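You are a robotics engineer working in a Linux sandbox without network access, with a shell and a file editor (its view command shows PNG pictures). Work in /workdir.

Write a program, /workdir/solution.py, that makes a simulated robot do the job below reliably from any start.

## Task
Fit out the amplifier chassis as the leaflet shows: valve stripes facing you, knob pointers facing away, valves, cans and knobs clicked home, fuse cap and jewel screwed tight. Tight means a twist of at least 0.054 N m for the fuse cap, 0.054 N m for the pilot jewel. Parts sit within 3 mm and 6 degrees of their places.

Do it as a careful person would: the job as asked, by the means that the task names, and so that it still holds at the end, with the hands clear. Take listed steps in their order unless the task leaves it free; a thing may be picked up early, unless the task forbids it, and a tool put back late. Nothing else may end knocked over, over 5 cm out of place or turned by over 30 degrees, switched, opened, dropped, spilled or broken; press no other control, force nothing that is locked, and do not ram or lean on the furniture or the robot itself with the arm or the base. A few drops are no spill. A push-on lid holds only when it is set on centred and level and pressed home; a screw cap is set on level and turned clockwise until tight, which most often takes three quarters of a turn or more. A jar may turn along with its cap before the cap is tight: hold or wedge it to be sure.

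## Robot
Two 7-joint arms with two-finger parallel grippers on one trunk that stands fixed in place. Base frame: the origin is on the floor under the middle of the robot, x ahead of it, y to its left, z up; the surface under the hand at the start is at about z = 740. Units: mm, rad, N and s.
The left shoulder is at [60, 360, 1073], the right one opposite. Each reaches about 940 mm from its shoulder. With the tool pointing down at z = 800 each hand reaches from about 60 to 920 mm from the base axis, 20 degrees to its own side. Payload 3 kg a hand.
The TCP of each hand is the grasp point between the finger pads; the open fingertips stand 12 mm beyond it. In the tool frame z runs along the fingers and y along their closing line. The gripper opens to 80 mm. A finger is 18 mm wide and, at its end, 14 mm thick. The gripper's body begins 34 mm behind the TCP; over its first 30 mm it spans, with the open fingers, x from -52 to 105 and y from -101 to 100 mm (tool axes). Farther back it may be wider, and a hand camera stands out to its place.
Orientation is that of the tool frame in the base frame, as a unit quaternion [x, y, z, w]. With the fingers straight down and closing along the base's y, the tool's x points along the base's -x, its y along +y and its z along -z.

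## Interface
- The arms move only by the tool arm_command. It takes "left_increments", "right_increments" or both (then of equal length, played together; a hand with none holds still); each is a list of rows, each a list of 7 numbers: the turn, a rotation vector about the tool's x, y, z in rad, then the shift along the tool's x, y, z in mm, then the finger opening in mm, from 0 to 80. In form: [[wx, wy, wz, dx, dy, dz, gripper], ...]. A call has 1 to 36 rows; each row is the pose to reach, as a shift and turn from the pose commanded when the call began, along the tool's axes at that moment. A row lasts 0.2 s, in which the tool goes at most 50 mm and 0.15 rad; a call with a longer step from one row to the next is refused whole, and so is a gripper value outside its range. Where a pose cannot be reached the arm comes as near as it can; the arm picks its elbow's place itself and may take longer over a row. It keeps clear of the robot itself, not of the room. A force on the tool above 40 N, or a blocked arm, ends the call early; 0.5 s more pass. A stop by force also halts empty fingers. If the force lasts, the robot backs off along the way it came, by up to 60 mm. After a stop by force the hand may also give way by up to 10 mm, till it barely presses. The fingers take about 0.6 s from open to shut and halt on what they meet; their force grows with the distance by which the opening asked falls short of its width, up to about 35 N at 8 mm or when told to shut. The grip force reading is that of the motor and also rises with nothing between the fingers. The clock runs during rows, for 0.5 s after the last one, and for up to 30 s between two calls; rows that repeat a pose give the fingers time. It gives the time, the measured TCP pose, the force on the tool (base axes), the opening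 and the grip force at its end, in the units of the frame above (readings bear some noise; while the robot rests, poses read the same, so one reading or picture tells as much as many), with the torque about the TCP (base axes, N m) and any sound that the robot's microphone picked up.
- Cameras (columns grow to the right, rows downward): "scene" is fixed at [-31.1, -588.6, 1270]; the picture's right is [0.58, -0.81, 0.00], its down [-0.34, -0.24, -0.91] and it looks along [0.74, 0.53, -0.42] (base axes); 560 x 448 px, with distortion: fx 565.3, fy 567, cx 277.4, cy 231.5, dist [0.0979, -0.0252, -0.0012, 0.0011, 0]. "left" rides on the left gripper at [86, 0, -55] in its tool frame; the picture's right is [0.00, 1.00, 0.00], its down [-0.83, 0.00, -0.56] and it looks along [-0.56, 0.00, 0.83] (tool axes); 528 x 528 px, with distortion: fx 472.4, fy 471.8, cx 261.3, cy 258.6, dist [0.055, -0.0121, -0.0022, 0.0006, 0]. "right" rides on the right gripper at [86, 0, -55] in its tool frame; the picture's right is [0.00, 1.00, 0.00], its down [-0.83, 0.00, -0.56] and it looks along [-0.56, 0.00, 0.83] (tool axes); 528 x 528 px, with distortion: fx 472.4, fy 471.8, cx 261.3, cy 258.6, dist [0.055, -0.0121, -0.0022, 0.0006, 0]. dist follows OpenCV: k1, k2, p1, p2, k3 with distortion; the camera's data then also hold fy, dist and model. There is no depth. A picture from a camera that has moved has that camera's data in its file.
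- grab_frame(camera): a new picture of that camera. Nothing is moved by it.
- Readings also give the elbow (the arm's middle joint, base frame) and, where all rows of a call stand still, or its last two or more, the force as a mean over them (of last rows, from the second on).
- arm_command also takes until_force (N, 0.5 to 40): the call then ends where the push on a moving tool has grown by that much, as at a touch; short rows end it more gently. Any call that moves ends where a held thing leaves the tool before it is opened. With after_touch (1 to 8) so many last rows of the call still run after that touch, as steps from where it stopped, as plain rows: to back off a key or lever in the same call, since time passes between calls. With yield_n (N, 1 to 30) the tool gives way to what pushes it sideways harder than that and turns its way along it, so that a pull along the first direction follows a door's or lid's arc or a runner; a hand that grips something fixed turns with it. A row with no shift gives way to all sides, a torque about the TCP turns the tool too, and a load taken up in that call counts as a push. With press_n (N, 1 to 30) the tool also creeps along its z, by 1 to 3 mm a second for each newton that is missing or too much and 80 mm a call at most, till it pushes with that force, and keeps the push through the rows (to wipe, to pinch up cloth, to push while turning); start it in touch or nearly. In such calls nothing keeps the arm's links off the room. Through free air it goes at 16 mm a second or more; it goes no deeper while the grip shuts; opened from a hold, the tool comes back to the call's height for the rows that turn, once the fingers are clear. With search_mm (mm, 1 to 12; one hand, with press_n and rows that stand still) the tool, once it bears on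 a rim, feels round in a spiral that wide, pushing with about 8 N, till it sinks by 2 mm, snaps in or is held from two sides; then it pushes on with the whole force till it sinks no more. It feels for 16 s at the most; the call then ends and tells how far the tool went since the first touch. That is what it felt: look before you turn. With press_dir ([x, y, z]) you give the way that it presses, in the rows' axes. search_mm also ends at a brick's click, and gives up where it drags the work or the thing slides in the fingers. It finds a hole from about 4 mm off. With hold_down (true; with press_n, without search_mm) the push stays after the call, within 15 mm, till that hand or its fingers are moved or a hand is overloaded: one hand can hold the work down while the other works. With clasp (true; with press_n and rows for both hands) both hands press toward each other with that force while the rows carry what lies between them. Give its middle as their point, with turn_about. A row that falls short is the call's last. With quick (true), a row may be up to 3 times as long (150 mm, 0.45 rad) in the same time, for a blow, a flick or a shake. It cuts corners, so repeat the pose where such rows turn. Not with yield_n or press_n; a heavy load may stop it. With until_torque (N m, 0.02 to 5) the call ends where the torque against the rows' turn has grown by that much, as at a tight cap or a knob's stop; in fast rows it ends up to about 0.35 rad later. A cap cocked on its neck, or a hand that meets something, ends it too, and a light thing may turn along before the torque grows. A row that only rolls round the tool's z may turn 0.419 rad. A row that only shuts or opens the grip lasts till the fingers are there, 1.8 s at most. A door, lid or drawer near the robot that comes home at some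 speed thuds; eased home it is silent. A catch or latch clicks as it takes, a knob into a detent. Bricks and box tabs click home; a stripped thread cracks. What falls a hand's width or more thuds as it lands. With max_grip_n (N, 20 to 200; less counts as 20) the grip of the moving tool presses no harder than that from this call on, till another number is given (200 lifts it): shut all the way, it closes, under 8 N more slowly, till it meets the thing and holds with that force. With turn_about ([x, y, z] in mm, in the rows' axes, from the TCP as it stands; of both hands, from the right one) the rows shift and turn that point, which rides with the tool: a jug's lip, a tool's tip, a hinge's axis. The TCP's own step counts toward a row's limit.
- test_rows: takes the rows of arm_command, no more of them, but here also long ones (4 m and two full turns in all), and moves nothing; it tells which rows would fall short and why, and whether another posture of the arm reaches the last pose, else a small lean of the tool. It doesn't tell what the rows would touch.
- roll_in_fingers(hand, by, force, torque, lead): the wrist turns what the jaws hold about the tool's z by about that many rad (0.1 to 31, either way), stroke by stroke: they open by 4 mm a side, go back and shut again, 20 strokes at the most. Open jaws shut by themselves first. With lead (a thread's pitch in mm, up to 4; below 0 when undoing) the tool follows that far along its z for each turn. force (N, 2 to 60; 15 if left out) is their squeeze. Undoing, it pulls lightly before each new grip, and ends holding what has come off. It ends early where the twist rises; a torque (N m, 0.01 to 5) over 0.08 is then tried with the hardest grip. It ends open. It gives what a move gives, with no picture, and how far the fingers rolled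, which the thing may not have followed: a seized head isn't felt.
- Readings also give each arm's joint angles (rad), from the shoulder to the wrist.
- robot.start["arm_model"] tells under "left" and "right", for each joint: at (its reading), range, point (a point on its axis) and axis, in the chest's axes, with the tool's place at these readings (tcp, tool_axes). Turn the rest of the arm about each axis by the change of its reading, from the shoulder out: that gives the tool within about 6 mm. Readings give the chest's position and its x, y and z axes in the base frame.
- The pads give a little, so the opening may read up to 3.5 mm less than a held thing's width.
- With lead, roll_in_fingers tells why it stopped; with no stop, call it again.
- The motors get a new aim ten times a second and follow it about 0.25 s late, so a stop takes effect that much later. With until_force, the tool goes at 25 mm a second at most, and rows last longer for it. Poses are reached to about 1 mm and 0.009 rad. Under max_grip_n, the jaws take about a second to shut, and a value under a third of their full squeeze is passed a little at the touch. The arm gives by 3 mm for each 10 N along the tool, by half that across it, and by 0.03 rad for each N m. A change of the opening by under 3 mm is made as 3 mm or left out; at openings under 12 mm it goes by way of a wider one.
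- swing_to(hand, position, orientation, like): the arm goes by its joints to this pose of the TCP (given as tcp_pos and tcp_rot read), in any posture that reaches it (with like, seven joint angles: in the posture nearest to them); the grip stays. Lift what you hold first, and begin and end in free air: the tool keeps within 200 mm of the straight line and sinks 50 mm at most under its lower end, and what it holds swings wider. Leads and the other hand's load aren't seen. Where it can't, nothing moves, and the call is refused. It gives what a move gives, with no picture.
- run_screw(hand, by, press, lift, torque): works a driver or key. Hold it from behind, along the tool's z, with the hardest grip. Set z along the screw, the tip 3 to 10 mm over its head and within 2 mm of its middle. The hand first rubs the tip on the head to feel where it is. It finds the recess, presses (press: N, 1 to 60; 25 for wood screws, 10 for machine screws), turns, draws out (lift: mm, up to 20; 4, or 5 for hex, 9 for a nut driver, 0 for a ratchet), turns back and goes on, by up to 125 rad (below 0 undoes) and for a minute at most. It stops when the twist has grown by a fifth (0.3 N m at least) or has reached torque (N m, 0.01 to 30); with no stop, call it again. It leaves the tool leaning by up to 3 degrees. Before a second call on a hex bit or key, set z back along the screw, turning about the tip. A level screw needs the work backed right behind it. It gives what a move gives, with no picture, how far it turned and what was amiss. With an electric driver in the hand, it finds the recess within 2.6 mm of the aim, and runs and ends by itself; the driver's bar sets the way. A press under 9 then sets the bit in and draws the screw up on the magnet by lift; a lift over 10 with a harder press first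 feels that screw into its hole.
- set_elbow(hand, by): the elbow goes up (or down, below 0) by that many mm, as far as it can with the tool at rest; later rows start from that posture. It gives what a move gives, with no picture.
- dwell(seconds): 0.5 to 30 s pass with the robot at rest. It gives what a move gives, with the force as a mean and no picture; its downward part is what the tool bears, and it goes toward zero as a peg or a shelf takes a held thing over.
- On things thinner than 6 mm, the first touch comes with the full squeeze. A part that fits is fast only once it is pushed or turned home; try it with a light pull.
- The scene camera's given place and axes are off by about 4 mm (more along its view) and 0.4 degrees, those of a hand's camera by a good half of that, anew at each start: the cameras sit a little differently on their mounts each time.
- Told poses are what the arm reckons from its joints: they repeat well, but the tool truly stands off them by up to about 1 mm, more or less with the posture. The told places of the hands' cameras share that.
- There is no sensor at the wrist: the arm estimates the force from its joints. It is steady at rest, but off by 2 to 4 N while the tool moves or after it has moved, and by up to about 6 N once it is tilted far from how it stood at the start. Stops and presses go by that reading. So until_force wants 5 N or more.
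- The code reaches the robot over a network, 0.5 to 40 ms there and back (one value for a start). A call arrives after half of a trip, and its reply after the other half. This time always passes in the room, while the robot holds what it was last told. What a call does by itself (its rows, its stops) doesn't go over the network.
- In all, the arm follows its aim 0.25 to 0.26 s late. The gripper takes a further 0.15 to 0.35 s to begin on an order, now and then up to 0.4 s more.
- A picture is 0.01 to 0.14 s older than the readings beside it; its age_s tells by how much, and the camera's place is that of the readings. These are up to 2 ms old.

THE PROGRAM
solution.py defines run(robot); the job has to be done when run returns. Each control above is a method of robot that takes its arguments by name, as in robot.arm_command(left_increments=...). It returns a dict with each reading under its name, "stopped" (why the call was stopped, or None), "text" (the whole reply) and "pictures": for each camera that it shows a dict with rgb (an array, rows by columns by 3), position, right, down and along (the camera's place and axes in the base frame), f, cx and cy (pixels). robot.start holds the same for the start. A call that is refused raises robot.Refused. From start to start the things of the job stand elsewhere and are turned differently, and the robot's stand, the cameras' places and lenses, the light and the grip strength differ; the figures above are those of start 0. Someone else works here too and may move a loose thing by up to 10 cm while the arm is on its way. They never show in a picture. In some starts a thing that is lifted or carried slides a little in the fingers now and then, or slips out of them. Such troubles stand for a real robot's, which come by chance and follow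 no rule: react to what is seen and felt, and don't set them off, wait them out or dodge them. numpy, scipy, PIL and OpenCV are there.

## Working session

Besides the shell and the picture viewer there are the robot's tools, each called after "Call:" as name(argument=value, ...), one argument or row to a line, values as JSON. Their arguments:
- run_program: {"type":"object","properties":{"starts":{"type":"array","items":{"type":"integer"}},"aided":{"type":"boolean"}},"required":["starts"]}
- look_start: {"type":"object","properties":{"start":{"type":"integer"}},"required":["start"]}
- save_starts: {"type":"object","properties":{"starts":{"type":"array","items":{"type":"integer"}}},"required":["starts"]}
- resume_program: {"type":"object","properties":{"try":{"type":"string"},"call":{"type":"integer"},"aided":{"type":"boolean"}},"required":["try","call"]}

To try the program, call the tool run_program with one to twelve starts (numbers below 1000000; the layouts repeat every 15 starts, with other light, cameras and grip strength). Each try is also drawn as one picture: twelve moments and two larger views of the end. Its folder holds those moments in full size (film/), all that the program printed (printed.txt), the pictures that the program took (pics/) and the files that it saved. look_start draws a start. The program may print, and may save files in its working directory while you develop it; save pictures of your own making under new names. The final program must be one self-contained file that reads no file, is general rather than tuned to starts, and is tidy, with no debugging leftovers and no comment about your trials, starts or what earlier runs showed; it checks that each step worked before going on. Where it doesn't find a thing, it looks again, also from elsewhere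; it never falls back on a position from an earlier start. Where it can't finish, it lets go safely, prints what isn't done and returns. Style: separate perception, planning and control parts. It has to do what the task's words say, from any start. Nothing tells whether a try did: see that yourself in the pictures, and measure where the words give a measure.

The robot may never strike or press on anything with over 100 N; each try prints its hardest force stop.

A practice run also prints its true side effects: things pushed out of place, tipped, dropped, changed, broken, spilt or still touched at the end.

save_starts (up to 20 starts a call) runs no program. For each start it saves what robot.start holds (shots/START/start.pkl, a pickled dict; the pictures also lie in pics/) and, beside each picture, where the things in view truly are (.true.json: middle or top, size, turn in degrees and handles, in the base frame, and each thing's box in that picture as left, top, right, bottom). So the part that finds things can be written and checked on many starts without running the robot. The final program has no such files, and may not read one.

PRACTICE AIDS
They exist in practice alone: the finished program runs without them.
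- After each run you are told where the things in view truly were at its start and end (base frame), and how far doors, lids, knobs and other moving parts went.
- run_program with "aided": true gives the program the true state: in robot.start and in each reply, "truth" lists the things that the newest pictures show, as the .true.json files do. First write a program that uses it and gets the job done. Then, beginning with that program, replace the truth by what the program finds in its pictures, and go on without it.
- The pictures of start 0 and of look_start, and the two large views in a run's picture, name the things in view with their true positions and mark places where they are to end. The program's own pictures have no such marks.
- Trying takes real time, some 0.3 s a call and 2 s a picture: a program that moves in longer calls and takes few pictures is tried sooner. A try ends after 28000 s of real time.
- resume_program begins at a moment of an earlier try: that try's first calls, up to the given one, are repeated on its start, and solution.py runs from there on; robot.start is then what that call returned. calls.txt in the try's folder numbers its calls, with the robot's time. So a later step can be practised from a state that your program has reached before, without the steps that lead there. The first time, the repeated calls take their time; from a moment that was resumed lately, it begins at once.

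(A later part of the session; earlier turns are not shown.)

```bash
cd /workdir/dev && cat src/42_grasps.py src/44_moves.py src/38_scene.py
```

```text
# =============================================================================
# Planning: grasps
# =============================================================================

STANDOFF = 50.0
PLAY = 12.0             # by how much the jaws are wider than a part when they come or go


def hand_room(tools, opening, obstacles, enough=12.0, floor=0.0):
    """Clearance of a hand at tool poses, its body needing more than its fingers; exact only above the floor."""
    room = clearance(tools, finger_points(round(opening)), obstacles, enough)
    left = room > floor
    room[left] = np.minimum(room[left], clearance(tools[left], HAND_POINTS, obstacles, enough + 1) - 1)
    return room


def approach_room(tools, opening, obstacles, enough=12.0, floor=0.0):
    """Clearance of a hand on its straight way in to tool poses."""
    room = np.full(len(tools), enough)
    for back in (0, 10, 22, 36, STANDOFF):
        left = room > floor
        room[left] = np.minimum(room[left], hand_room(tools[left] @ shift(z=-back), opening, obstacles, enough, floor))
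    return room


def outside_hand(kind, grasps):
    return grasps[clearance(grasps, HAND_POINTS, kind.body) > 4]


@cache
def final_grasps(kind):
    """Grasps in which a part can be fitted, and the hand's camera sees its mark."""
    if kind is KNOB:
        return grasp_poses(*grid([kind.crown], (0, 12, 20, 28), np.arange(0, 360, 30)))
    rolls = (0, -12, 12, -25, 25, -38, 38) if kind in MARKED else np.arange(0, 360, 30)
    return grasp_poses(*grid([kind.crown], [0], rolls))


def is_final(kind, grasp):
    """Whether a grasp is near enough to a final one."""
    station = apply(grasp, Z * PAD_MIDDLE)[2] - kind.crown
    pitch, roll = np.degrees(np.arctan2([-grasp[2, 0], grasp[0, 1]], [-grasp[2, 2], -grasp[1, 1]]))
    return -12 < station < 8 and -15 < pitch < (36 if kind is KNOB else 15) and (kind.family != "valve" or abs(roll) < 50)


def plan_seating(arm, seat, grip, obstacles, floor=0.5):
    """The tool pose that best puts a part so gripped on its seat, and how far it can be screwed from there; or None."""
    yaws = np.zeros(1) if seat.kind in MARKED else np.arange(360.0, 0.0, -5.0)
    tools = seat.pose @ turn(Z, yaws) @ inverse(grip)
    room = hand_room(tools, seat.kind.width + 8, obstacles, 8)
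    if room.max() < floor or not is_final(seat.kind, inverse(grip)):
        return None
    joints, strain = postures(arm, tools, obstacles, shift(z=seat.entry + 25) @ tools)
    costs = np.where(room > floor, strain + 5 / np.maximum(room, floor), np.inf)
    for stroke in (120, 90, 60, 30) if seat.fastening == SCREWED else (0,):
        window = (np.arange(len(yaws))[:, None] + np.arange(stroke // 5 + 1)) % len(yaws)
        smooth = abs(np.diff(joints[window], axis=1)).max((1, 2), initial=0) < 0.5
        worst = np.where(smooth, costs[window].max(1), np.inf)
        if worst.min() < (4 if stroke > 30 else np.inf):
            return tools[worst.argmin()], stroke
    return None


def share_part(kind, held, visits):
    """Clearance between a hand that holds a part and then leaves, and another that comes to each of some grasps."""
    opening = kind.width + PLAY
    room = approach_room(visits, opening, hand_solids(held, opening), floor=2)
    for back in (20, STANDOFF):
        left = room > 2
        room[left] = np.minimum(room[left], hand_room(visits[left], opening, hand_solids(held @ shift(z=-back), opening), floor=2))
    return room


@cache
def relay_grasps(kind):
    """Grasps in which a long part is passed on (the final ones first), and which pairs of them go together."""
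    rolls, foot = np.arange(0, 360, 45), kind.waists[0]
    others = [grasp_poses(*grid([kind.crown], (0, -90), rolls)), grasp_poses(*grid([foot], (90, 135, 180), rolls))]
    grasps = np.concatenate([final_grasps(kind), outside_hand(kind, np.concatenate(others))])
    return grasps, np.array([share_part(kind, grasp, grasps) > 3 for grasp in grasps])


def upright_attitudes(kind, grasp):
    """Tilts and poses in which a hand can leave a part on the ground so that it comes to stand."""
    righting = unit(np.cross(axis(grasp), -Z))
    for tilt in (0, 10, 20) if kind.family == "small" else (0,):
        tilted = turn(righting, tilt)
        tilted = shift(z=-kind.lowest_line(tilted)[:, 2].min()) @ tilted
        if angle_between(axis(tilted @ grasp), -Z) < 58 and apply(tilted @ grasp, hand_points(kind.width + PLAY))[..., 2].min() > 1:
            yield tilt, tilted


class Routes:
    """For one seat: which final grasps each arm can use, and how many handovers other grasps are from them."""

    def __init__(self, arms, seat, obstacles):
        self.kind, finals = seat.kind, final_grasps(seat.kind)
        tried = finals if seat.kind in MARKED else finals[:1]
        self.usable = {arm.side: np.resize([bool(plan_seating(arm, seat, inverse(grasp), obstacles, 2)) for grasp in tried], len(finals))
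                       for arm in arms}
        self.by_hand = seat.kind.length > 60
        if self.by_hand:
            self.grasps, pairs = relay_grasps(seat.kind)
            self.steps = {side: np.r_[np.where(usable, 0.0, np.inf), np.full(len(self.grasps) - len(finals), np.inf)]
                          for side, usable in self.usable.items()}
            for side, other in [("left", "right"), ("right", "left")] * 3:
                self.steps[side] = np.minimum(self.steps[side], 1 + np.where(pairs, self.steps[other], np.inf).min(1))

    def visits(self, guest, held):
        """Grasps for the guest to take over a held part, the best first, and the handovers that they cost."""
        room = share_part(self.kind, held, self.grasps)
        cost = np.where(room > 3, 1 + self.steps[guest.side] + 1 / np.maximum(room, 3), np.inf) + np.arange(len(room)) / 1000
        order = np.argsort(cost)[:np.isfinite(cost).sum()]
        return self.grasps[order], cost[order]

    def effort(self, arm, guest, part, grasp):
        """Roughly how many changes of grip lie between picking a part in this grasp and fitting it."""
        known, askew = part.marked or self.kind not in MARKED, gap(final_grasps(self.kind), grasp)[1]
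        if known and is_final(self.kind, grasp) and self.usable[arm.side][askew.argmin()]:
            return askew.min() / 20
        if not self.by_hand:
            return 1.5 + min((tilt for tilt, _ in upright_attitudes(self.kind, grasp)), default=60) / 20
        guesses = [0] if known else (0, 50, -50)
        return np.mean([min(self.visits(guest, turn(Z, -guess) @ grasp)[1].min(initial=9), 9) for guess in guesses])


def pick_grasps(part, skews):
    """Grasps from above for a part as it lies or stands, and how much less sure each is than the best.

    Jaws that come skewed turn the part square to themselves as they shut."""
    kind = part.kind
    up = inverse(part.pose)[:3, :3] @ Z
    facing_up = np.degrees(np.arctan2(up[1], up[0]))
    if kind.family == "small":
        pitches, backs = (12, 20, 28, 36, 44, 52, 62, 75, 90, 105, 120), (0, 2.5, 5.5)
    else:
        pitches, backs = (30, 45, 60, 75, 90, 105, 120, 135), (0, 3, 5.5)
    if stands(part.pose):
        rolls = np.arange(0, 360, 30 if kind.family == "small" else 15)
        stations, pitches = [kind.crown, kind.crown + 5, *[w for w in kind.waists if w > 40]], [0, *pitches[:4]]
    else:
        rolls, stations = facing_up + np.arange(-40, 41, 10), kind.waists
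    station, pitch, roll, back, skew, mirrored = grid(stations, pitches, rolls, backs, skews, (0, 1))
    grasps = grasp_poses(station, pitch * (1 - 2 * mirrored), roll + 180 * mirrored) @ shift(z=-back) @ turn(Z, skew)
    lean = angle_between(axis(part.pose @ grasps), -Z)
    sideways = np.degrees(np.arcsin(np.clip(abs((part.pose @ grasps)[:, 2, 1]), 0, 1)))
    overhang = np.maximum(abs(station - kind.length / 2) - (kind.length / 2 - 14), 0) * (kind.length > 60)
    doubt = back / 3.5 + abs(skew) / 8 + (lean / 50) ** 2 + sideways / 25 + overhang / 6 + 0.8 * (stands(part.pose) & (station > kind.crown))
    keep = (lean < 62) & ~((pitch == 0) & (mirrored == 1))
    keep[keep] = clearance(grasps[keep], HAND_POINTS, kind.body) > 4
    return grasps[keep], doubt[keep]


@dataclass
class Pick:
    arm: object
    part: Part
    grasp: np.ndarray
    opening: float
    cost: float
    effort: float


def clear_grasps(part, obstacles, skews=(0,)):
    """The grasps for which the hand has room, the surest first, with their openings and costs."""
    grasps, doubt = pick_grasps(part, skews)
    tools = part.pose @ grasps
    ground = [solid for solid in obstacles if solid in (TABLE, MAT)]
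    others = [solid for solid in obstacles if solid not in ground and solid.distance(part.middle[None])[0] < 330]
    shuts = clearance(tools, finger_points(round(part.kind.width)), others + ground, 1) > 0
    costs, openings = np.full(len(grasps), np.inf), np.zeros(len(grasps))
    for play in (14, 9, 5):
        opening, left = part.kind.width + play, np.flatnonzero(shuts & (costs > doubt + 6 / (play / 2)))
        above = hand_room(tools[left], opening, ground, 4)
        left, above = left[above > 0.6], above[above > 0.6]
        room = np.minimum(approach_room(tools[left], opening, others, 7, 0.8), play / 2 - 11 * abs(grasps[left, 2, 1]))
        cost = np.where(room > 0.8, doubt[left] + 6 / np.maximum(room, 0.8) + 1 / (above + 0.5), np.inf)
        better = cost < costs[left]
        costs[left[better]], openings[left[better]] = cost[better], opening
    order = np.argsort(costs)[:np.isfinite(costs).sum()]
    return grasps[order], openings[order], costs[order]


def plan_pick(arms, part, obstacles, effort):
    """The best way for either arm to pick a part up, or None."""
    found = clear_grasps(part, obstacles)
    if found[2].min(initial=np.inf) > 7 and not stands(part.pose):
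        found = clear_grasps(part, obstacles, (0, -12, 12))
    grasps, openings, costs = (column[:250] for column in found)
    if not len(grasps):
        return None
    tools, best = part.pose @ grasps, None
    for arm, guest in (arms, arms[::-1]):
        total = costs + 0.6 * postures(arm, tools, obstacles, tools @ shift(z=-STANDOFF), shift(z=STANDOFF) @ tools)[1]
        for i in np.argsort(total)[:60 if part.kind.length > 60 else None]:
            if total[i] < (best.cost if best else np.inf):
                changes = effort(arm, guest, part, grasps[i])
                if best is None or total[i] + 1.2 * changes < best.cost:
                    best = Pick(arm, part, grasps[i], openings[i], total[i] + 1.2 * changes, changes)
    return best


# =============================================================================
# Planning: dragging and setting down
# =============================================================================

def inset(points, level):
    """How far points lie inside the outline of what has its top at this level."""
    support = min(SUPPORTS, key=lambda solid: abs(origin(solid.pose)[2] + solid.half[2] - level))
    return (support.half[:2] - abs(points - origin(support.pose))[..., :2]).min(-1)


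def free_drags(part, obstacles):
    """Moves (along and across its axis) that a part can make on the ground, the shortest first, and their frame."""
    about = frame_along(Z, axis(part.pose), part.middle)
    distances, level, moves = np.arange(0.0, 110.0, 4.0), ground_level(part.middle), []
    for direction in circle(1, np.add.outer((0, 180), (0, -7, 7, -15, 15, -30, 30, -60, 60, 90)).ravel()):
        steps = distances[:, None] * (about[:3, :3] @ direction)
        room = clearance(shift(*(steps + 2.5 * Z).T) @ part.pose, part.kind.points, obstacles, 5)
        inside = inset(part.middle + steps, level)
        free = np.logical_and.accumulate((room > min(room[0], 0) - 1.5) & (inside > min(inside[0], 18) - 1))
        moves += [distances[i] * direction for i in (3, 5, 8, 11, 15, 20, 26) if free[i]]
    return sorted(moves, key=lambda move: length(move * [1, 1.6, 0])), about


def plan_drag(arms, part, obstacles):
    """How to drag a part with the shut fingers to where it can be picked: an arm and tool poses, or None.

    Across its axis the part rolls, and goes half as far as the fingers: so it is moved only a little at a time."""
    moves, about = free_drags(part, obstacles)
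    best_cost, best = np.inf, None
    for move in moves:
        cost = length(move) / 25
        if cost > best_cost - 1.5:
            break
        cost += clear_grasps(Part(part.kind, shift(*about[:3, :3] @ move) @ part.pose), obstacles)[2].min(initial=np.inf)
        if cost < best_cost:
            stroke = plan_drag_stroke(arms, part, about, move * min(1, 13 / max(abs(move[1]), 1e-6)), obstacles)
            best_cost, best = (cost, stroke) if stroke else (best_cost, best)
    return best


def plan_drag_stroke(arms, part, about, move, obstacles):
    """The arm that best drags a part by this move, and its poses at the start and at the end; or None."""
    offset, yaw, lean = grid(np.array([0, -0.25, 0.25]) * part.kind.length, np.arange(0, 360, 15), (0, -20, 20))
    spots = apply(part.pose, part.kind.middle + offset[:, None] * Z) + Z * part.kind.width / 2 - about[:3, 1] * move[1] / 2
    starts = shift(*spots.T) @ turn(Z, yaw) @ turn(Y, lean) @ FLIP @ shift(z=-12)
    travel = about[:3, :3] @ (move * [1, 2, 0])
    room = np.min([hand_room(shift(*travel * done) @ starts, 0, obstacles) for done in np.linspace(0, 1, 5)], 0)
    cost = 12 / np.maximum(room, 0.1) + abs(offset) / 15 + abs(lean) / 20
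    best_cost, best, starts, cost = np.inf, None, starts[room > 2], cost[room > 2]
    for arm in arms if len(starts) else ():
        total = cost + postures(arm, starts, obstacles, shift(z=STANDOFF) @ starts, shift(*travel) @ starts)[1]
        if total.min() < best_cost:
            best_cost, best = total.min(), (arm, starts[total.argmin()], shift(*travel) @ starts[total.argmin()])
    return best


def resting_poses(part, obstacles):
    """Ways to leave the held part, the handiest first: upright if the grip allows it, lying, or with one end raised.

    Each is a stack of poses in the open, with their costs."""
    kind, tool = part.kind, inverse(part.grip)
    others = [solid for solid in obstacles if solid not in (TABLE, MAT)]
    spots = np.stack(grid(np.arange(-140, 221, 20), np.arange(-340, 341, 20), [MAT_LEVEL]), -1)
    spots = spots[cloud_clearance(spots[:, None] + 12 * Z, others, 50) > kind.width / 2 + 12]
    yaws = turn(Z, np.arange(0, 360, 30))

    def spread(attitude):
        poses = (shift(*spots.T)[:, None] @ yaws @ attitude).reshape(-1, 4, 4)
        room = np.minimum(clearance(poses, kind.points, others, 70), inset(apply(poses, [0 * Z, kind.length * Z]), MAT_LEVEL).min(1) + 5)
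        return poses[room > 12], 40 / room[room > 12]

    for _, attitude in upright_attitudes(kind, tool):
        holders = holder_poses(kind)
        if len(holders):
            holders = holders[clearance(shift(z=18) @ holders, kind.points, obstacles) > 1]
            yield (holders[:, None] @ yaws).reshape(-1, 4, 4), np.zeros(len(yaws) * len(holders))
        else:
            yield spread(attitude)
    lying = inverse(frame_along((0.3 * tool[:3, 0] - axis(tool)) * [1, 1, 0], Z, kind.middle))
    for tilt in (0, 12, 24):
        tilted = turn(Y, tilt * np.sign(axis(tool)[2])) @ lying
        yield spread(shift(z=-kind.lowest_line(tilted)[:, 2].min()) @ tilted)


def plan_set_down(arm, arms, obstacles, effort):
    """The pose at which the held part is best left to be picked up again (if effort is given), or None."""
    part, others = arm.part, [solid for solid in obstacles if solid not in (TABLE, MAT)]
    for poses, costs in resting_poses(part, obstacles):
        tools = poses @ inverse(part.grip)
        clear = clearance(tools, hand_points(part.kind.width + PLAY), [MAT], 2) > -4
        clear[clear] = approach_room(tools[clear], part.kind.width + PLAY, others, floor=5) > 5
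        if clear.any():
            poses, tools = poses[clear], tools[clear]
            costs = costs[clear] + postures(arm, tools, obstacles, shift(z=STANDOFF) @ tools, tools @ shift(z=-STANDOFF))[1]
            if np.isfinite(costs).any():
                return best_to_pick(part, poses, costs, arms, obstacles, effort) if effort else poses[costs.argmin()]
    return None


def best_to_pick(part, poses, costs, arms, obstacles, effort):
    """Of some cheap and unlike poses for a part, the one from which it is best picked up again."""
    best_cost, best = np.inf, None
    for _ in range(8):
        i = costs.argmin()
        if not np.isfinite(costs[i]) or best_cost < 4:
            break
        pick = plan_pick(arms, Part(part.kind, poses[i], marked=part.marked), obstacles, effort)
        total = pick.cost + 2 * pick.effort if pick else 50
        if total < best_cost:
            best_cost, best = total, poses[i]
        distances, angles = gap(poses[i], poses)
        costs = np.where((distances < 120) & (angles < 50), np.inf, costs)
    return best


# =============================================================================
# Perception: what is known of the bench
# =============================================================================

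@dataclass(eq=False)
class Part:
    """A part at a pose or, while it is held, at a grip (its pose in the tool frame)."""
    kind: Kind
    pose: np.ndarray
    grip: np.ndarray = None
    marked: bool = False        # whether its mark has been seen; if not, +x is where it most likely is
    unseen: np.ndarray = field(default_factory=lambda: np.ones(len(AZIMUTHS), bool))

    def solids(self, pose=None):
        return [solid.at(self.pose if pose is None else pose) for solid in self.kind.body]

    @property
    def middle(self):
        return apply(self.pose, self.kind.middle)

    def roll(self, degrees):
        self.pose = self.pose @ turn(Z, degrees)
        self.grip = None if self.grip is None else self.grip @ turn(Z, degrees)
        self.unseen = np.roll(self.unseen, -int(round(degrees)))

    def read_mark(self, views):
        """Turns the part's frame to its mark if the views show it, and tells whether they do."""
        if self.kind not in MARKED:
            return False
        found = [(find_pointer if self.kind is KNOB else find_stripe)(self.pose, view) for view in views]
        azimuth, squarely, _ = max(found, key=lambda f: f[1])
        examined = np.any([f[2] for f in found], 0)
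        if azimuth is not None:
            self.marked, self.unseen = True, abs(wrap(AZIMUTHS - azimuth)) < 20
            self.roll(azimuth)
            return True
        self.unseen &= ~examined
        if not self.unseen.any():
            self.marked, self.unseen = False, ~examined
        if not self.marked and self.unseen.any() and not self.unseen.all():
            depth = ndimage.distance_transform_edt(np.tile(self.unseen, 3))[len(AZIMUTHS):-len(AZIMUTHS)]
            self.roll(AZIMUTHS[depth.argmax()])
        return False


class Scene:
    """The loose parts, the fitted ones and the clutter."""

    BEYOND = [Solid.box((362, -1500, -110), (600, 1500, 400))] + [
        Solid.box((TABLE_EDGE, side * 600, -110), (600, side * 1500, 20)) for side in (-1, 1)]

    def __init__(self):
        self.loose, self.fitted, self.clutter = [], {}, Clutter()

    def installed(self):
        return [solid for part in self.fitted.values() for solid in part.solids()]

    def obstacles(self, *without):
        loose = [solid for part in self.loose if part not in without for solid in part.solids()]
        return FIXTURES + self.BEYOND + self.clutter.footprints + self.installed() + loose

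    def around(self, seat):
        """The obstacles to a hand at a seat: all but what the part goes on to."""
        return [solid for solid in self.obstacles() if length(solid.bounds.mean(0)[:2] - origin(seat.pose)[:2]) > 1]

    def outstanding(self, kind):
        return sum(seat.kind is kind and seat not in self.fitted for seat in SEATS)

    def missing(self):
        """How many parts are neither fitted nor known to lie somewhere."""
        return len(SEATS) - len(self.fitted) - len(self.loose)

    def update(self, views, survey=False):
        """Takes in what the views show: finds anew the parts that they cover and keeps the rest."""
        def covered(part):
            spine = apply(part.pose, np.linspace(0.1, 0.9, 5)[:, None] * Z * part.kind.length) + Z * part.kind.width / 3
            return survey or max(view.shows(spine).mean() for view in views) > 0.9

        expected = [part for part in self.loose if covered(part)]
        kept = [part for part in self.loose if part not in expected]
        colours = [Colours(view) for view in views]
        for colour in colours:
            colour.explain([solid for part in kept for solid in part.solids()] + self.installed())
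        counts = {kind: self.outstanding(kind) for kind in KINDS}
        sightings = find_parts(colours, counts, expected, survey)
        fresh = [Part(sighting.kind, sighting.pose) for sighting in sightings]
        fresh = [part for part in fresh if covered(part) and all(overlap(part, other) < 11 for other in kept)]
        for kind in KINDS:
            surplus = sum(part.kind is kind for part in fresh + kept) - counts[kind]
            for _ in range(surplus):
                newcomers = [p for p in fresh if p.kind is kind]
                kept.remove(min((p for p in kept if p.kind is kind), key=lambda p: min(length(p.middle - n.middle) for n in newcomers)))
        self.loose = kept + fresh
        self.clutter.update(colours, self.loose)
        return fresh
```

```bash
cd /workdir/dev && cat src/36_marks.py mock.py debug.py
```

```text
# =============================================================================
# Perception: stripes, pointers and what else lies on the table
# =============================================================================

AZIMUTHS = np.arange(360.0)
STRIPE_RADIUS = 16.2


def bump_middle(profile, peak, half_width):
    """The middle of the bump that a profile over AZIMUTHS has round an index."""
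    near = np.arange(-half_width, half_width + 1)
    bump = profile[(peak + near) % len(profile)]
    bump = np.maximum(bump - (bump.max() + max(bump[0], bump[-1])) / 2, 0) + 1e-9
    return peak + (near @ bump) / bump.sum()


def find_stripe(pose, view):
    """The azimuth of a valve's stripe (or None), how squarely it is seen, and which azimuths were examined.

    The stripe is told from a glint by its two sharp edges."""
    heights = np.linspace(BASE_BOTTOM + 3.5, BASE_TOP - 3.5, 9)
    points = apply(pose, (circle(STRIPE_RADIUS, AZIMUTHS) + heights[:, None, None] * Z).reshape(-1, 3)).reshape(9, -1, 3)
    sight = unit(apply(inverse(pose), view.eye) - circle(STRIPE_RADIUS, AZIMUTHS) - Z * heights[4])
    across = np.hypot(sight[:, 0], sight[:, 1])
    facing = np.sum(sight * circle(1, AZIMUTHS), 1) / across * (across > 0.25)
    shown = view.shows(points) & (facing > 0.15)
    examined = ndimage.minimum_filter1d((shown.sum(0) >= 4).astype(int), 25, mode="wrap") * (facing > 0.4) > 0
    white = np.log(lookup(view.rgb[..., 2], view.project(points)) + 12)
    shown = ndimage.minimum_filter1d(shown.astype(int), 5, axis=1, mode="wrap")
    rise = np.sum((np.roll(white, -2, 1) - np.roll(white, 2, 1)) * shown, 0) / np.maximum(shown.sum(0), 1)
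    sharp = rise - (np.roll(rise, 4) + np.roll(rise, -4)) / 2
    opens, shuts = (ndimage.maximum_filter1d(np.minimum(sign * rise, sign * sharp), 3, mode="wrap") for sign in (1, -1))
    merit = np.minimum(np.roll(opens, 6), np.roll(shuts, -6)) * examined
    peak = int(round(bump_middle(merit, merit.argmax(), 5))) % len(AZIMUTHS)
    LOG.append((merit.max(), peak, facing[peak]))  #D
    if merit.max() < 0.24:
        return None, 0.0, examined
    return wrap((bump_middle(rise, peak - 6, 5) + bump_middle(-rise, peak + 6, 5)) / 2), facing[peak], examined


def bar_direction(top, view, azimuth):
    """The direction in which a dark bar runs from near the middle of a face, given roughly."""
    along, across, aside = np.linspace(2.5, 9.5, 15), np.linspace(-2.4, 2.4, 33), 0.0
    for _ in range(3):
        points = apply(top @ turn(Z, azimuth), np.stack(grid(along, across + aside, [0]), -1)).reshape(15, 33, 3)
        grey, shown = lookup(view.rgb, view.project(points)).mean(2), view.shows(points).all(1)
        if shown.sum() < 10:
            break
        dark = np.clip(1 - grey / np.linspace(grey[:, 0], grey[:, -1], 33, axis=1).clip(1), 0, 1)
        dark = np.clip(dark / (dark.max(1, keepdims=True) + 1e-6), 0.2, 0.8) - 0.2 + 1e-6
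        slope, offset = np.polyfit(along[shown], (dark @ across / dark.sum(1))[shown], 1)
        azimuth, aside = azimuth + np.degrees(np.arctan(slope)), aside + offset
    return azimuth


def find_pointer(pose, view):
    """The azimuth of a knob's pointer (or None), how squarely it is seen, and which azimuths were examined."""
    radii = np.linspace(3.5, 9.0, 8)
    points = apply(pose, (circle(1, AZIMUTHS) * radii[:, None, None] + Z * KNOB.length).reshape(-1, 3)).reshape(8, -1, 3)
    facing = axis(pose) @ unit(view.eye - points[0, 0])
    shown = view.shows(points) & (facing > 0.3)
    examined = shown.sum(0) >= 4
    if not examined.any():
        return None, 0.0, examined
    grey = lookup(view.grey, view.project(points))
    dark = np.sum((np.median(grey[shown]) - grey) * shown, 0) / np.maximum(shown.sum(0), 1) * examined
    merit = dark - np.maximum(np.roll(dark, 20), np.roll(dark, -20))
    LOG.append((merit.max(), merit.argmax(), facing))  #D
    if merit.max() < 0.2:
        return None, 0.0, examined
    return wrap(bar_direction(pose @ shift(z=KNOB.length), view, bump_middle(dark, merit.argmax(), 20))), facing, examined
LOG=[]  #D


PLAN_STEP, PLAN_CORNER, PLAN_SHAPE = 2.0, np.array([TABLE_EDGE, -640.0]), (270, 640)


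class Footprint:
    """An obstacle given by its outline on the plan of the table, and one height for all of it."""

    def __init__(self, mask, top):
        self.field = (depth_inside(~mask) - depth_inside(mask)).astype(np.float32)
        outline = PLAN_CORNER + PLAN_STEP * np.argwhere(mask)
        self.top, self.bounds = top, np.array([[*outline.min(0) - 3, TABLE_LEVEL], [*outline.max(0) + 3, top]])

    def distance(self, points):
        beside = lookup(self.field, ((points[..., :2] - PLAN_CORNER) / PLAN_STEP)[..., ::-1]) - PLAN_STEP / 2
        above = points[..., 2] - self.top
        return np.hypot(np.maximum(beside, 0), np.maximum(above, 0)) + np.minimum(np.maximum(beside, above), 0)


def depth_inside(mask):
    return PLAN_STEP * cv2.distanceTransform(mask.astype(np.uint8), cv2.DIST_L2, cv2.DIST_MASK_PRECISE)


class Clutter:
    """Whatever hides the table or the mat and is not a known part; the wider a thing, the taller it is taken to be."""

    HEIGHTS = ((2.5, 9), (5.5, 15), (12, 19), (24, 55))     # half a width, and the height that goes with it

    def __init__(self):
        cells = np.stack(grid(*map(np.arange, PLAN_SHAPE), [0]), -1).reshape(*PLAN_SHAPE, 3) * PLAN_STEP + [*PLAN_CORNER, 0]
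        self.levels = ground_level(cells)
        self.points = cells + (self.levels[..., None] + 7) * Z
        self.by_mat = MAT.distance(self.points) < 20
        self.in_light = (CHASSIS[0].distance(self.points) > 24) & (self.points[..., 0] > TABLE_EDGE + 20)
        self.taken, self.footprints = np.zeros(PLAN_SHAPE, bool), []

    def update(self, colours, parts):
        """Renews the places that the views show: each is taken unless one of the steepest views sees the ground there."""
        steep, bare = [], []
        for colour in colours:
            pixels = colour.view.project(self.points)
            steep.append(lookup((~colour.known).astype(np.float32), pixels) * unit(colour.view.eye - self.points)[..., 2])
            wood, mat = (lookup(blur(like / (like + 0.03), 1.0), pixels) for like in (colour.wood, colour.mat))
            bare.append(wood + mat * self.by_mat > 0.5)
        steepest = np.max(steep, 0)
        taken = ~np.any(np.array(bare) & (steep > steepest - 0.15), 0) & self.in_light
        self.taken = np.where(steepest > 0.7, taken, self.taken)
        for part in parts:
            self.taken[self.taken] = np.min([solid.distance(self.points[self.taken] + 4 * Z) for solid in part.solids()], 0) > 0
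        labels = ndimage.label(ndimage.binary_fill_holes(ndimage.binary_closing(self.taken)))[0]
        depth = depth_inside((labels > 0) & (np.bincount(labels.ravel())[labels] > 40))
        cores = [((depth > radius) & (self.levels == level), radius, level + height)
                 for level in (TABLE_LEVEL, MAT_LEVEL) for radius, height in self.HEIGHTS]
        self.footprints = [Footprint(depth_inside(~core) <= radius, top) for core, radius, top in cores if core.any()]
"""Kinematic mock: python3 mock.py LAYOUT SEED [slip probability] ; log in tmp/mock_L_S.txt"""
import sys,types,time,pickle,traceback,builtins
import numpy as np
import lib; from lib import *; from rec import records
KN={k.name:k for k in KINDS}
st,seed=int(sys.argv[1]),int(sys.argv[2]); SLIP=float(sys.argv[3]) if len(sys.argv)>3 else 0.0
rng=np.random.default_rng(seed); logf=open(f'/workdir/tmp/mock_{st}_{seed}.txt','w')
np.set_printoptions(precision=1,suppress=True,linewidth=200)
class Refused(Exception): pass
class Thing:
    def __init__(s,kind,pose): s.kind,s.pose,s.by,s.seat,s.turned=kind,pose,{},None,0.0
    middle=property(lambda s:apply(s.pose,s.kind.middle))
    def solids(s): return [b.at(s.pose) for b in s.kind.body]
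class Robot:
    Refused=Refused
    def __init__(s):
        s.start=records(f'/workdir/runs/008_start{st}')[0][2]; s.C=pickle.load(open(f'/workdir/tmp/set{st}.pkl','rb'))['left']['C']
        s.things=[Thing(KN[n],p@turn(Z,rng.uniform(0,360))) for n,p,*_ in pickle.load(open(f'/workdir/tmp/det{st}.pkl','rb'))]
        s.clutter=pickle.load(open(f'/workdir/tmp/clut{st}.pkl','rb')); s.clock=0; s.n=0; s.pics=0; s.events=[]; s.arm={}; s.cpu=time.process_time(); s.cputot=0
        for side in ('left','right'):
            a=Arm(s,side); a.reckon_from(s.C); s.arm[side]=types.SimpleNamespace(chain=a.chain,pose=a.pose,joints=a.joints,opening=80.0,side=side,twist=0.0,force=0.0)
    def tick(s): c=time.process_time()-s.cpu; s.clock+=min(c,30); s.cputot+=c
    def note(s,*a): s.events.append(a[0]); log('   !!',*a)
    def held(s,a): return next((t for t in s.things if a.side in t.by),None)
    def reply(s,stopped=None,text=''):
        r=dict(stopped=stopped,text=text,clock=s.clock,pictures={}); s.n+=1
        for side,a in s.arm.items():
            T=s.C@a.pose; r.update({side+'_tcp_pos':origin(T),side+'_tcp_rot':Rotation.from_matrix(T[:3,:3]).as_quat(),side+'_joint angles':a.joints,side+'_opening':a.opening,side+'_force':[0,0,a.force],side+'_wrist_torque':[0,0,a.twist]})
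        s.cpu=time.process_time(); return r
    def grab_frame(s,camera):
        s.tick(); s.pics+=1; p=dict(s.start['pictures'][camera]); p['rgb']=np.full((528,528,3),100,np.uint8); r=s.reply(); r['pictures']={camera:p}; return r
    def set_elbow(s,hand,by):
        s.tick(); a=s.arm[hand]; ch=a.chain; j=a.joints[None].copy(); z0=ch.forward(j)[1][0,3,2]; free=np.ones((1,7),bool); n=0
        for n in range(80):
            t,p,ax=ch.forward(j); J=np.concatenate([np.cross(ax[0],origin(t[0])-p[0])/300,ax[0]],1); null=np.linalg.svd(J.T)[2][-1]
            c=[j+sg*0.06*null for sg in (1,-1)]; c=[q+ch.step(q,a.pose[None],free)[0] for q in c]; z=[ch.forward(q)[1][0,3,2] for q in c]; k=int(np.argmax(z))
            if z[k]<p[0,3,2]+0.3 or z[k]>z0+by+3 or (c[k]<ch.range[0]+0.03).any() or (c[k]>ch.range[1]-0.03).any(): break
            j=c[k]
        a.joints=j[0]; s.clock+=0.7+0.05*n; s.elbows=getattr(s,'elbows',0)+1
        return s.reply()
    def seat_at(s,t):
        for seat in SEATS:
            if seat.kind is t.kind and length((origin(t.pose)-origin(seat.pose))[:2])<6 and axis(t.pose)[2]>0.98 and origin(t.pose)[2]-origin(seat.pose)[2]<seat.entry+2: return seat
    def sink(s,t):
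        "how far the held thing is below where it would touch"
        seat=s.seat_at(t)
        if seat:
            h=origin(t.pose)[2]-origin(seat.pose)[2]
            if t.seat: return -h
            ok=length((origin(t.pose)-origin(seat.pose))[:2])<seat.play*1.3
            return ({CLICKED:7,DROPPED:0,SCREWED:3-min(t.turned,720)/240}[seat.fastening] if ok else seat.entry)-h
        P=t.kind.lowest_line(t.pose); return (ground_level(P)-P[:,2]).max()
    def place(s,a,pose):
        t=s.held(a)
        if t is not None and len(t.by)==1:
            new=pose@t.by[a.side]
            if s.seat_at(t): t.turned+=-wrap(heading(new)-heading(t.pose))
            t.pose=new
        a.pose=pose
    def bump(s,a):
        o=s.arm['left' if a.side=='right' else 'right']; t=s.held(a)
        solids=FIXTURES+s.clutter.footprints+[b for u in s.things if u is not t for b in u.solids()]+hand_solids(o.pose,o.opening)+link_solids(o.chain,o.joints)
        c=clearance(a.pose[None],hand_points(a.opening),solids,1)[0]
        if c<-1.5: s.why=[(i-len(solids),q.bounds.mean(0)) for i,q in enumerate(solids) if clearance(a.pose[None],hand_points(a.opening),[q],1)[0]<-1.5]
        if t is not None and not s.seat_at(t) and len(t.by)==1 and origin(t.pose)[2]>30 and origin(a.pose)[2]>60:
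            c=min(c,clearance(t.pose[None],t.kind.points,solids[:-14],1)[0])
        return c
    def jaws(s,a,o):
        t=s.held(a)
        if t is not None:
            if o>t.kind.width:
                del t.by[a.side]; a.opening=o; a.twist=0
                if not t.by: s.rest(t)
            return
        if o<a.opening-1:
            for t in s.things:
                g=inverse(a.pose)@t.pose; sp=apply(g,np.linspace(0,1,60)[:,None]*Z*t.kind.length)
                d=np.hypot(np.maximum(abs(sp[:,0])-9,0),np.maximum(abs(sp[:,2]-3)-9,0)); i=d.argmin()
                if d[i]<1 and abs(sp[i,1])<a.opening/2 and o<t.kind.width:
                    station=held_at(g); off=abs(apply(g,station)[1])
                    if off>4: s.note('offcentre grasp',t.kind.name,off)
                    if not t.by and not s.seat_at(t):
                        g=frame_along(axis(g)*[1,0,1],g[:3,0],apply(g,station)*[1,0,1])@shift(*-station)
                        ab=shift(z=3); g=ab@turn(Y,rng.normal(0,1.5))@inverse(ab)@g
                    t.by[a.side]=g; a.opening=t.kind.width-1; return
        a.opening=o
    def rest(s,t):
        seat=s.seat_at(t)
        if seat:
            if seat.fastening==DROPPED or (seat.fastening==SCREWED and t.turned>=720): t.seat=seat
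            if t.seat: t.pose=seat.pose@turn(Z,heading(inverse(seat.pose)@t.pose))
            return
        if s.sink(t)<-6: s.note('drop',t.kind.name,s.sink(t))
        ring=[h for h in holder_poses(t.kind) if length(origin(h)-origin(t.pose))<8]
        if axis(t.pose)[2]>(0.88 if t.kind.family=='small' else 0.96) and (ring or t.kind.family in('small','can')):
            t.pose=frame_along(Z,t.pose[:3,0],origin(ring[0]) if ring else origin(t.pose))
            if ring: return
        else:
            ax=unit(axis(t.pose)*[1,1,0]+1e-3*X); t.pose=frame_along(ax,t.pose[:3,0],t.middle)@shift(*-t.kind.middle)
        t.pose=set_on_ground(t.kind,t.pose)
    def arm_command(s,until_force=None,press_n=None,press_dir=None,search_mm=None,max_grip_n=None,**kw):
        s.tick(); (k,rows),=kw.items(); a=s.arm[k.split('_')[0]]; rows=np.array(rows,float)
        assert 1<=len(rows)<=36 and np.isfinite(rows).all()
        poses=a.pose@frame(rotation(rows[:,:3]),rows[:,3:6]); d,ang=gap(np.r_[[a.pose],poses[:-1]],poses)
        if d.max()>50 or np.radians(ang.max())>0.15 or rows[:,6].max()>80: s.note('refused',d.max(),ang.max()); raise Refused('step')
        s.clock+=0.5+(np.maximum(d/25,0.2).sum() if until_force else 0.2*len(rows)); text=''; stopped=None; a.force=0
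        if abs(rows[0,6]-a.opening)>2 and d.max()<0.1: s.clock+=0.7
        s.jaws(a,rows[0,6]); t=s.held(a)
        if t is not None and d.sum()>50 and len(t.by)==1 and not s.seat_at(t) and rng.random()<SLIP:
            if rng.random()<0.3:
                del t.by[a.side]; t.pose=t.pose@turn(X,rng.normal(0,40)); s.note('SLIP OUT',t.kind.name,t.middle); s.rest(t); a.opening=0; return s.reply('left the hand')
            ab=shift(z=3); t.by[a.side]=shift(rng.normal(0,2),0,rng.uniform(0,5))@ab@turn(Y,rng.normal(0,6))@inverse(ab)@t.by[a.side]; s.note('slide',t.kind.name)
        dragged=None
        if t is None and a.opening<1: dragged=min(s.things,key=lambda u:min(b.distance(apply(a.pose,Z*12)[None])[0] for b in u.solids()))
        if dragged is not None and min(b.distance(apply(a.pose,Z*12)[None])[0] for b in dragged.solids())>30: dragged=None
        worst=9
        for pose in poses:
            j=a.chain.follow(blend(a.pose,pose,np.array([0,0.5,1])),a.joints)
            if j is None: s.note('out of reach',a.side,np.round(a.joints,2).tolist()); break
            j=j[-1:]
            before=a.pose; a.joints=j[0]; s.place(a,pose)
            if dragged is not None:
                if press_n:
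                    ab=frame_along(Z,axis(dragged.pose),dragged.middle)[:3,:3]; m=(origin(pose)-origin(before))@ab*[0.9,0.5,0]
                    dragged.pose=set_on_ground(dragged.kind,shift(*ab@m)@dragged.pose)
                elif until_force and min(b.distance(apply(a.pose,Z*12)[None])[0] for b in dragged.solids())<0.5: stopped='touch'; break
                continue
            if t is not None and len(t.by)==1 and origin(pose)[2]<origin(before)[2]-0.01 and s.sink(t)>0 and not press_n and not t.turned>1:
                if not until_force and s.sink(t)>2: s.note('ram',t.kind.name,s.sink(t))
                if until_force: s.place(a,shift(z=s.sink(t))@a.pose); stopped='touch'; break
            worst=min(worst,s.bump(a))
        if worst<-1.5: s.note('collision',a.side,'%.1f'%worst,origin(a.pose),getattr(s,'why',0)); s.why=0
        if t is not None and s.seat_at(t):
            seat=s.seat_at(t)
            if press_n and press_n>20 and seat.fastening==CLICKED and not t.seat and abs(wrap(heading(t.pose)-heading(seat.pose)))<(5 if t.kind.family=='valve' else 999):
                s.place(a,shift(z=origin(seat.pose)[2]-origin(t.pose)[2])@a.pose); t.seat=seat; text='heard: snap'
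            if seat.fastening==SCREWED: a.twist=0.2*(t.turned>725)
        elif t is not None: t.seat=None; t.turned=0
        return s.reply(stopped,text)
R=Robot()
def log(*a,**k): builtins.print('[%d %.0f]'%(R.n,R.clock),*a,file=logf,flush=True)
def nearest(kind,pose): return min((t for t in R.things if t.kind is kind),key=lambda t:length(t.middle-apply(pose,kind.middle)))
def seen(t,like,mm=0.25,deg=0.3):
    c=shift(*t.kind.middle); p=t.pose@c@nudge(np.r_[rng.normal(0,mm,3),rng.normal(0,deg,3)*(not stands(t.pose))])@inverse(c)
    return frame_along(axis(p),like[:3,0],origin(p))
def m_fit(kind,tool,grip,view,reach=6.0):
    t=nearest(kind,tool@grip)
    if length(t.middle-apply(tool@grip,kind.middle))>reach+8: return grip,0.05
    return inverse(tool)@seen(t,tool@grip),0.5
def m_track(kind,pose,view,others=()):
    t=nearest(kind,pose)
    return (seen(t,pose),0.5) if length(t.middle-apply(pose,kind.middle))<6 else (pose,0.05)
def marker(real,kinds):
    def f(pose,view):
        _,_,ex=real(pose,view); t=min((t for t in R.things if t.kind in kinds),key=lambda t:length(origin(t.pose)-origin(pose)))
        az=heading(inverse(pose)@t.pose)
        return (az+rng.normal(0,0.5),0.8,ex) if ex[int(round(az))%360] else (None,0.0,ex)
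    return f
def m_find(colours,counts,expected,thorough):
    out=[]
    for t in R.things:
        if not t.by and not t.seat and any(c.view.shows((t.middle+Z*t.kind.width/3)[None])[0] for c in colours) or thorough and not t.by and not t.seat:
            out.append(Sighting(t.kind,seen(t,turn(Z,77)@turn(Y,13)),1,1,1))
    return out
class MColours:
    def __init__(s,v): s.view=v
    def explain(s,x): pass
def m_clutter(self,c,p): self.footprints=R.clutter.footprints
def GRIP(grip):
    g=inverse(grip); a=-axis(g); pitch=angle_between(a,Z)
    return 's%.0f p%.0f r%.0f'%(apply(g,Z*3)[2],pitch*np.sign(-g[2,0]+1e-6),np.degrees(np.arctan2(-g[0,1],g[1,1]))%360-180)
Clutter.update=m_clutter
vars(lib).update(print=log,fit_in_hand=m_fit,track=m_track,find_stripe=marker(find_stripe,MARKED[:3]),find_pointer=marker(find_pointer,[KNOB]),find_parts=m_find,Colours=MColours,
  colour_score=lambda k,p,c:(np.array([0.3]),0),find_chassis=lambda v,a:R.C,calibrate=lambda v,c:(CAMERA,np.eye(4)),measure_mat_tone=lambda v:np.zeros(3),
  GRIP=GRIP,TRUTH=lambda *a:0,SHOW=lambda *a:0,GIVE_UP=lambda j,s:R.note('GAVE UP',s),OVERTIME=lambda:R.clock>3500,SKIP=lambda s:False)
import os
if os.environ.get('KEEP'):
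    keep=min(R.things,key=lambda t:length(t.middle[:2]-eval(os.environ['KEEP']))); open_seat=[q for q in SEATS if q.kind is keep.kind][-1]; done=[q for q in SEATS if q is not open_seat]
    done=done[:SEATS.index(open_seat)]
    R.things=[keep]+[Thing(q.kind,q.pose) for q in done]
    for t,q in zip(R.things[1:],done): t.seat=q
    _i=Scene.__init__
    def init(self): _i(self); self.fitted={q:Part(q.kind,q.pose) for q in done}
    Scene.__init__=init; lib.SKIP=lambda q:q is not open_seat
exec(os.environ.get('EXEC',''))
try: run(R)
except Exception: log(traceback.format_exc()); print(traceback.format_exc()[-900:])
from collections import Counter
good=sum(t.seat is not None and (t.kind not in MARKED or abs(wrap(heading(t.pose)-heading(t.seat.pose)))<5) for t in R.things)
print(st,seed,'seated %d/%d'%(good,len(R.things)),'sim %.0f cpu %.0f calls %d pics %d'%(R.clock,R.cputot,R.n,R.pics),'elbows',R.elbows,'MB',__import__('resource').getrusage(0).ru_maxrss//1024,dict(Counter(R.events)),flush=True)

# ---------------------------------------------------------------- development only
import builtins as _b, pickle as _pk, time as _time, traceback as _tb
np.set_printoptions(precision=1,suppress=True,linewidth=200)
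_logf=None
def print(*a,**k):
    global _logf
    if _logf is None: _logf=open('log.txt','w')
    _b.print('[%d %.0f]'%(_Rec.n,_Rec.clock),*a,**k,file=_logf,flush=True)
class _Rec:
    n=0; clock=0; truth=None
    def __init__(s,r):
        s._r=r; s.start=r.start; s.Refused=r.Refused; s.f=open('rec.pkl','wb'); s._put('start',{},r.start)
    def _put(s,name,kw,r):
        d={k:v for k,v in r.items() if k!='pictures'}
        d['pictures']={c:{k:v for k,v in p.items() if k!='rgb'} for c,p in (r.get('pictures') or {}).items()}
        _pk.dump((name,kw,d),s.f); s.f.flush()
        if r.get('truth'): _Rec.truth=r['truth']
        _Rec.clock=r.get('clock',_Rec.clock)
    def __getattr__(s,name):
        def call(**kw):
            try: r=getattr(s._r,name)(**kw)
            except s._r.Refused as e:
                print('REFUSED',name,e); _pk.dump((name,kw,{'refused':str(e)}),s.f); raise
            _Rec.n+=1; s._put(name,kw,r)
            ex=[l for l in r['text'].split('\n') if l and not l.startswith(('left_','right_','chest','clock','left joints','right joints','taken','every row','stops so far')) and 'changed by as much' not in l]
            if ex: print('   >>',name,[e[:160] for e in ex])
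            return r
        return call
def GRIP(grip):
    g=inverse(grip); a=-axis(g); pitch=angle_between(a,Z); cam=g[:3,0]
    return 's%.0f p%.0f r%.0f'%(apply(g,Z*3)[2],pitch*np.sign(-g[2,0]+1e-6),np.degrees(np.arctan2(-g[0,1],g[1,1]))%360-180)
def TRUTH(bench,part):
    a=bench.arms[0] if not bench.arms[1].part else bench.arms[1]
    mine='%s %s ax %s mk %s%.0f'%(part.kind.name.split()[0],part.middle,np.round(axis(part.pose),2).tolist(),'' if part.marked else '?',heading(part.pose))
    T=[t for t in (_Rec.truth or []) if t['name']==part.kind.name]
    if not T: print('   mine',mine); return
    t=min(T,key=lambda t:length(apply(a.base,np.array(t['centre'],float))-part.middle))
    print('   mine',mine,'| err',part.middle-apply(a.base,np.array(t['centre'],float)),'true yaw',t['yaw'],'tilt',t['tilt'],'my tilt %.0f'%angle_between(axis(part.pose),Z))
def SHOW(bench):
    for a in bench.arms: print(a.side,'chassis',origin(inverse(a.base)),'mount',origin(a.mount))
    print('loose',[(p.kind.name.split()[0][:4]+p.kind.name.split()[-1][0],*p.middle[:2].astype(int).tolist()) for p in bench.scene.loose])
def GIVE_UP(job,seat): print('GAVE UP',seat); _b.print('GAVE UP',seat)
LIMIT=2800; ONLY=None
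def OVERTIME(): return _Rec.clock>LIMIT
def SKIP(seat): return ONLY is not None and SEATS.index(seat) not in ONLY
_view=Bench.view
def _logged_view(self,arm):
    v=_view(self,arm)
    _pk.dump(('view',{},dict(refused=1,side=arm.side,tool=v.tool,mount=v.mount,base=arm.base,opening=arm.opening,mat_tone=arm.mat_tone,other=(self.other(arm).pose,self.other(arm).opening),n=_Rec.n,
        held=[(a.side,a.part.kind.name,a.part.grip,a.pose) for a in self.arms if a.part],loose=[(p.kind.name,p.pose) for p in self.scene.loose] if self.scene else [],
        fitted=[SEATS.index(s) for s in self.scene.fitted] if self.scene else [])),arm.robot.f)
    return v
Bench.view=_logged_view
_run=run
def run(robot):
    t=_time.time()
    try: _run(_Rec(robot))
    except Exception:
        print(_tb.format_exc()); _b.print(_tb.format_exc()[-600:])
    import resource; print('real %.0f cpu %.0f peak MB %d'%(_time.time()-t,_time.process_time(),resource.getrusage(resource.RUSAGE_SELF).ru_maxrss//1024))
```

```bash
cd /workdir/dev && cat exp4.py && cat hb.py | head -50 && cat t_kg.py && grep -n "def paced" -A16 src/10_geometry.py && grep -n "failed" src/*.py
```

```text
# ---- screw experiment
ONLY=[9,10,11]; LIMIT=1100
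def _yaw(self,arm,seat):
    r=arm.robot.grab_frame(camera=arm.side); T=[t for t in r.get('truth') or [] if t['name']==seat.kind.name]
    arm.robot._r  # noqa
    return [(t['yaw'],t['centre'][2]) for t in T]
def _roll(self,arm,seat,about,tag,**kw):
    h0=heading(arm.pose); z0=origin(arm.pose); t0=_Rec.clock; j0=arm.joints[6]
    arm.send(arm.robot.roll_in_fingers,hand=arm.side,**kw)
    print('ROLL',tag,kw,'dyaw %.1f'%wrap(heading(arm.pose)-h0),'dpos',origin(arm.pose)-z0,'J7 %.2f->%.2f'%(j0,arm.joints[6]),'op',arm.opening,'t %.1f'%(_Rec.clock-t0),'stopped',arm.reading['stopped'],[k for k in arm.reading if not k.startswith(('left','right'))])
    arm.jaws=seat.kind.width+8
def screw_home(self, arm, seat, stroke):
    about = frame_along(Z, X, origin(arm.pose @ arm.part.grip))
    start, angles = inverse(about) @ arm.pose, np.linspace(0, -stroke, stroke // 6 + 1)
    total=0; tested=False; stops=0
    while total<840 and stops<12:
        sunk = np.minimum((total - angles) / 360, 2) * THREAD_PITCH
        h0=heading(arm.pose)
        if not tested and total>=240:
            tested=True
            _roll(self,arm,seat,about,'free',by=0.35,lead=1.5,torque=0.08,force=20)
            total+=20
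        else:
            ok=arm.follow(about @ turn(Z, angles) @ shift(z=-sunk) @ start, turn_speed=7.5, max_grip_n=200, until_torque=0.12)
            d=-wrap(heading(arm.pose)-h0); total+=d if ok else max(d,10); stops+=not ok
            print('stroke total %.0f'%total,'went %.0f'%d,'ok',ok,arm.reading['stopped'],arm.read('wrist_torque')[2],'F',arm.read('finger_force'))
            if total>600:
                T=[]
                for k in range(3): arm.send(arm.robot.dwell,seconds=0.5); T.append(float(arm.read('wrist_torque')[2]))
                print('   dwell',T)
            arm.set_jaws(seat.kind.width + 8)
        arm.move(about @ shift(z=-min(total/360,2)*THREAD_PITCH) @ start, turn_speed=7.5)
        arm.set_jaws(0)
    for tq in (0.08,0.1):
        _roll(self,arm,seat,about,'tight',by=0.35,lead=1.5,torque=tq,force=20)
        arm.move(about @ shift(z=-2*THREAD_PITCH) @ start, turn_speed=7.5)
        if tq==0.08: arm.set_jaws(0)
Fitter.screw_home=screw_home
# in-hand benchmark data
from rv import *
import time,sys
def cases(runs):
    for run in runs:
        S=run_shots(run); ns=sorted(S)
        for n in ns:
            s=S[n]
            if not s.held: continue
            side,name,grip,tool=s.held[0]
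            if side!=s.side: continue
            t=s.true(name,apply(tool@grip,KN[name].middle))
            if t is None: continue
            g=S.get(n+1); g=g if g is not None and g.side!=side and g.held else None
            yield run,n,s,g,KN[name],tool,grip,t
def errors(kind,pose,t):
    return length(apply(pose,kind.middle)-t['c']),abs(angle_between(axis(pose),Z)-t['tilt'])
RUNS=['012_start%d'%i for i in (101,102,103,104,105,106,108,111)]
from state import *
for run in ['013_start103','013_start104','013_start106','013_start107','013_start108','013_start109','012_start101','012_start102','012_start105','012_start111']:
    b=state(run,62); b.scene.loose=[]
    out=run[-3:]+' '+str(origin(inverse(b.arms[0].base))[:2].round())
    for k in range(12,16):
        b.scene.fitted={s:Part(s.kind,s.pose) for s in SEATS[:k]}; seat=SEATS[k]; ob=b.scene.around(seat)
        out+='\n   seat %d'%k
        for p in (0,-12,12):
          for arm in b.arms:
            rolls=np.arange(0,360,15); G=grasp_poses(*grid([KNOB.crown],[p],rolls))
            out+=' p%d %s %s'%(p,arm.side[0],''.join('#' if plan_seating(arm,seat,inverse(g),ob,2) else '+' if plan_seating(arm,seat,inverse(g),ob,0.5) else '.' for g in G))
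    print(out)
```

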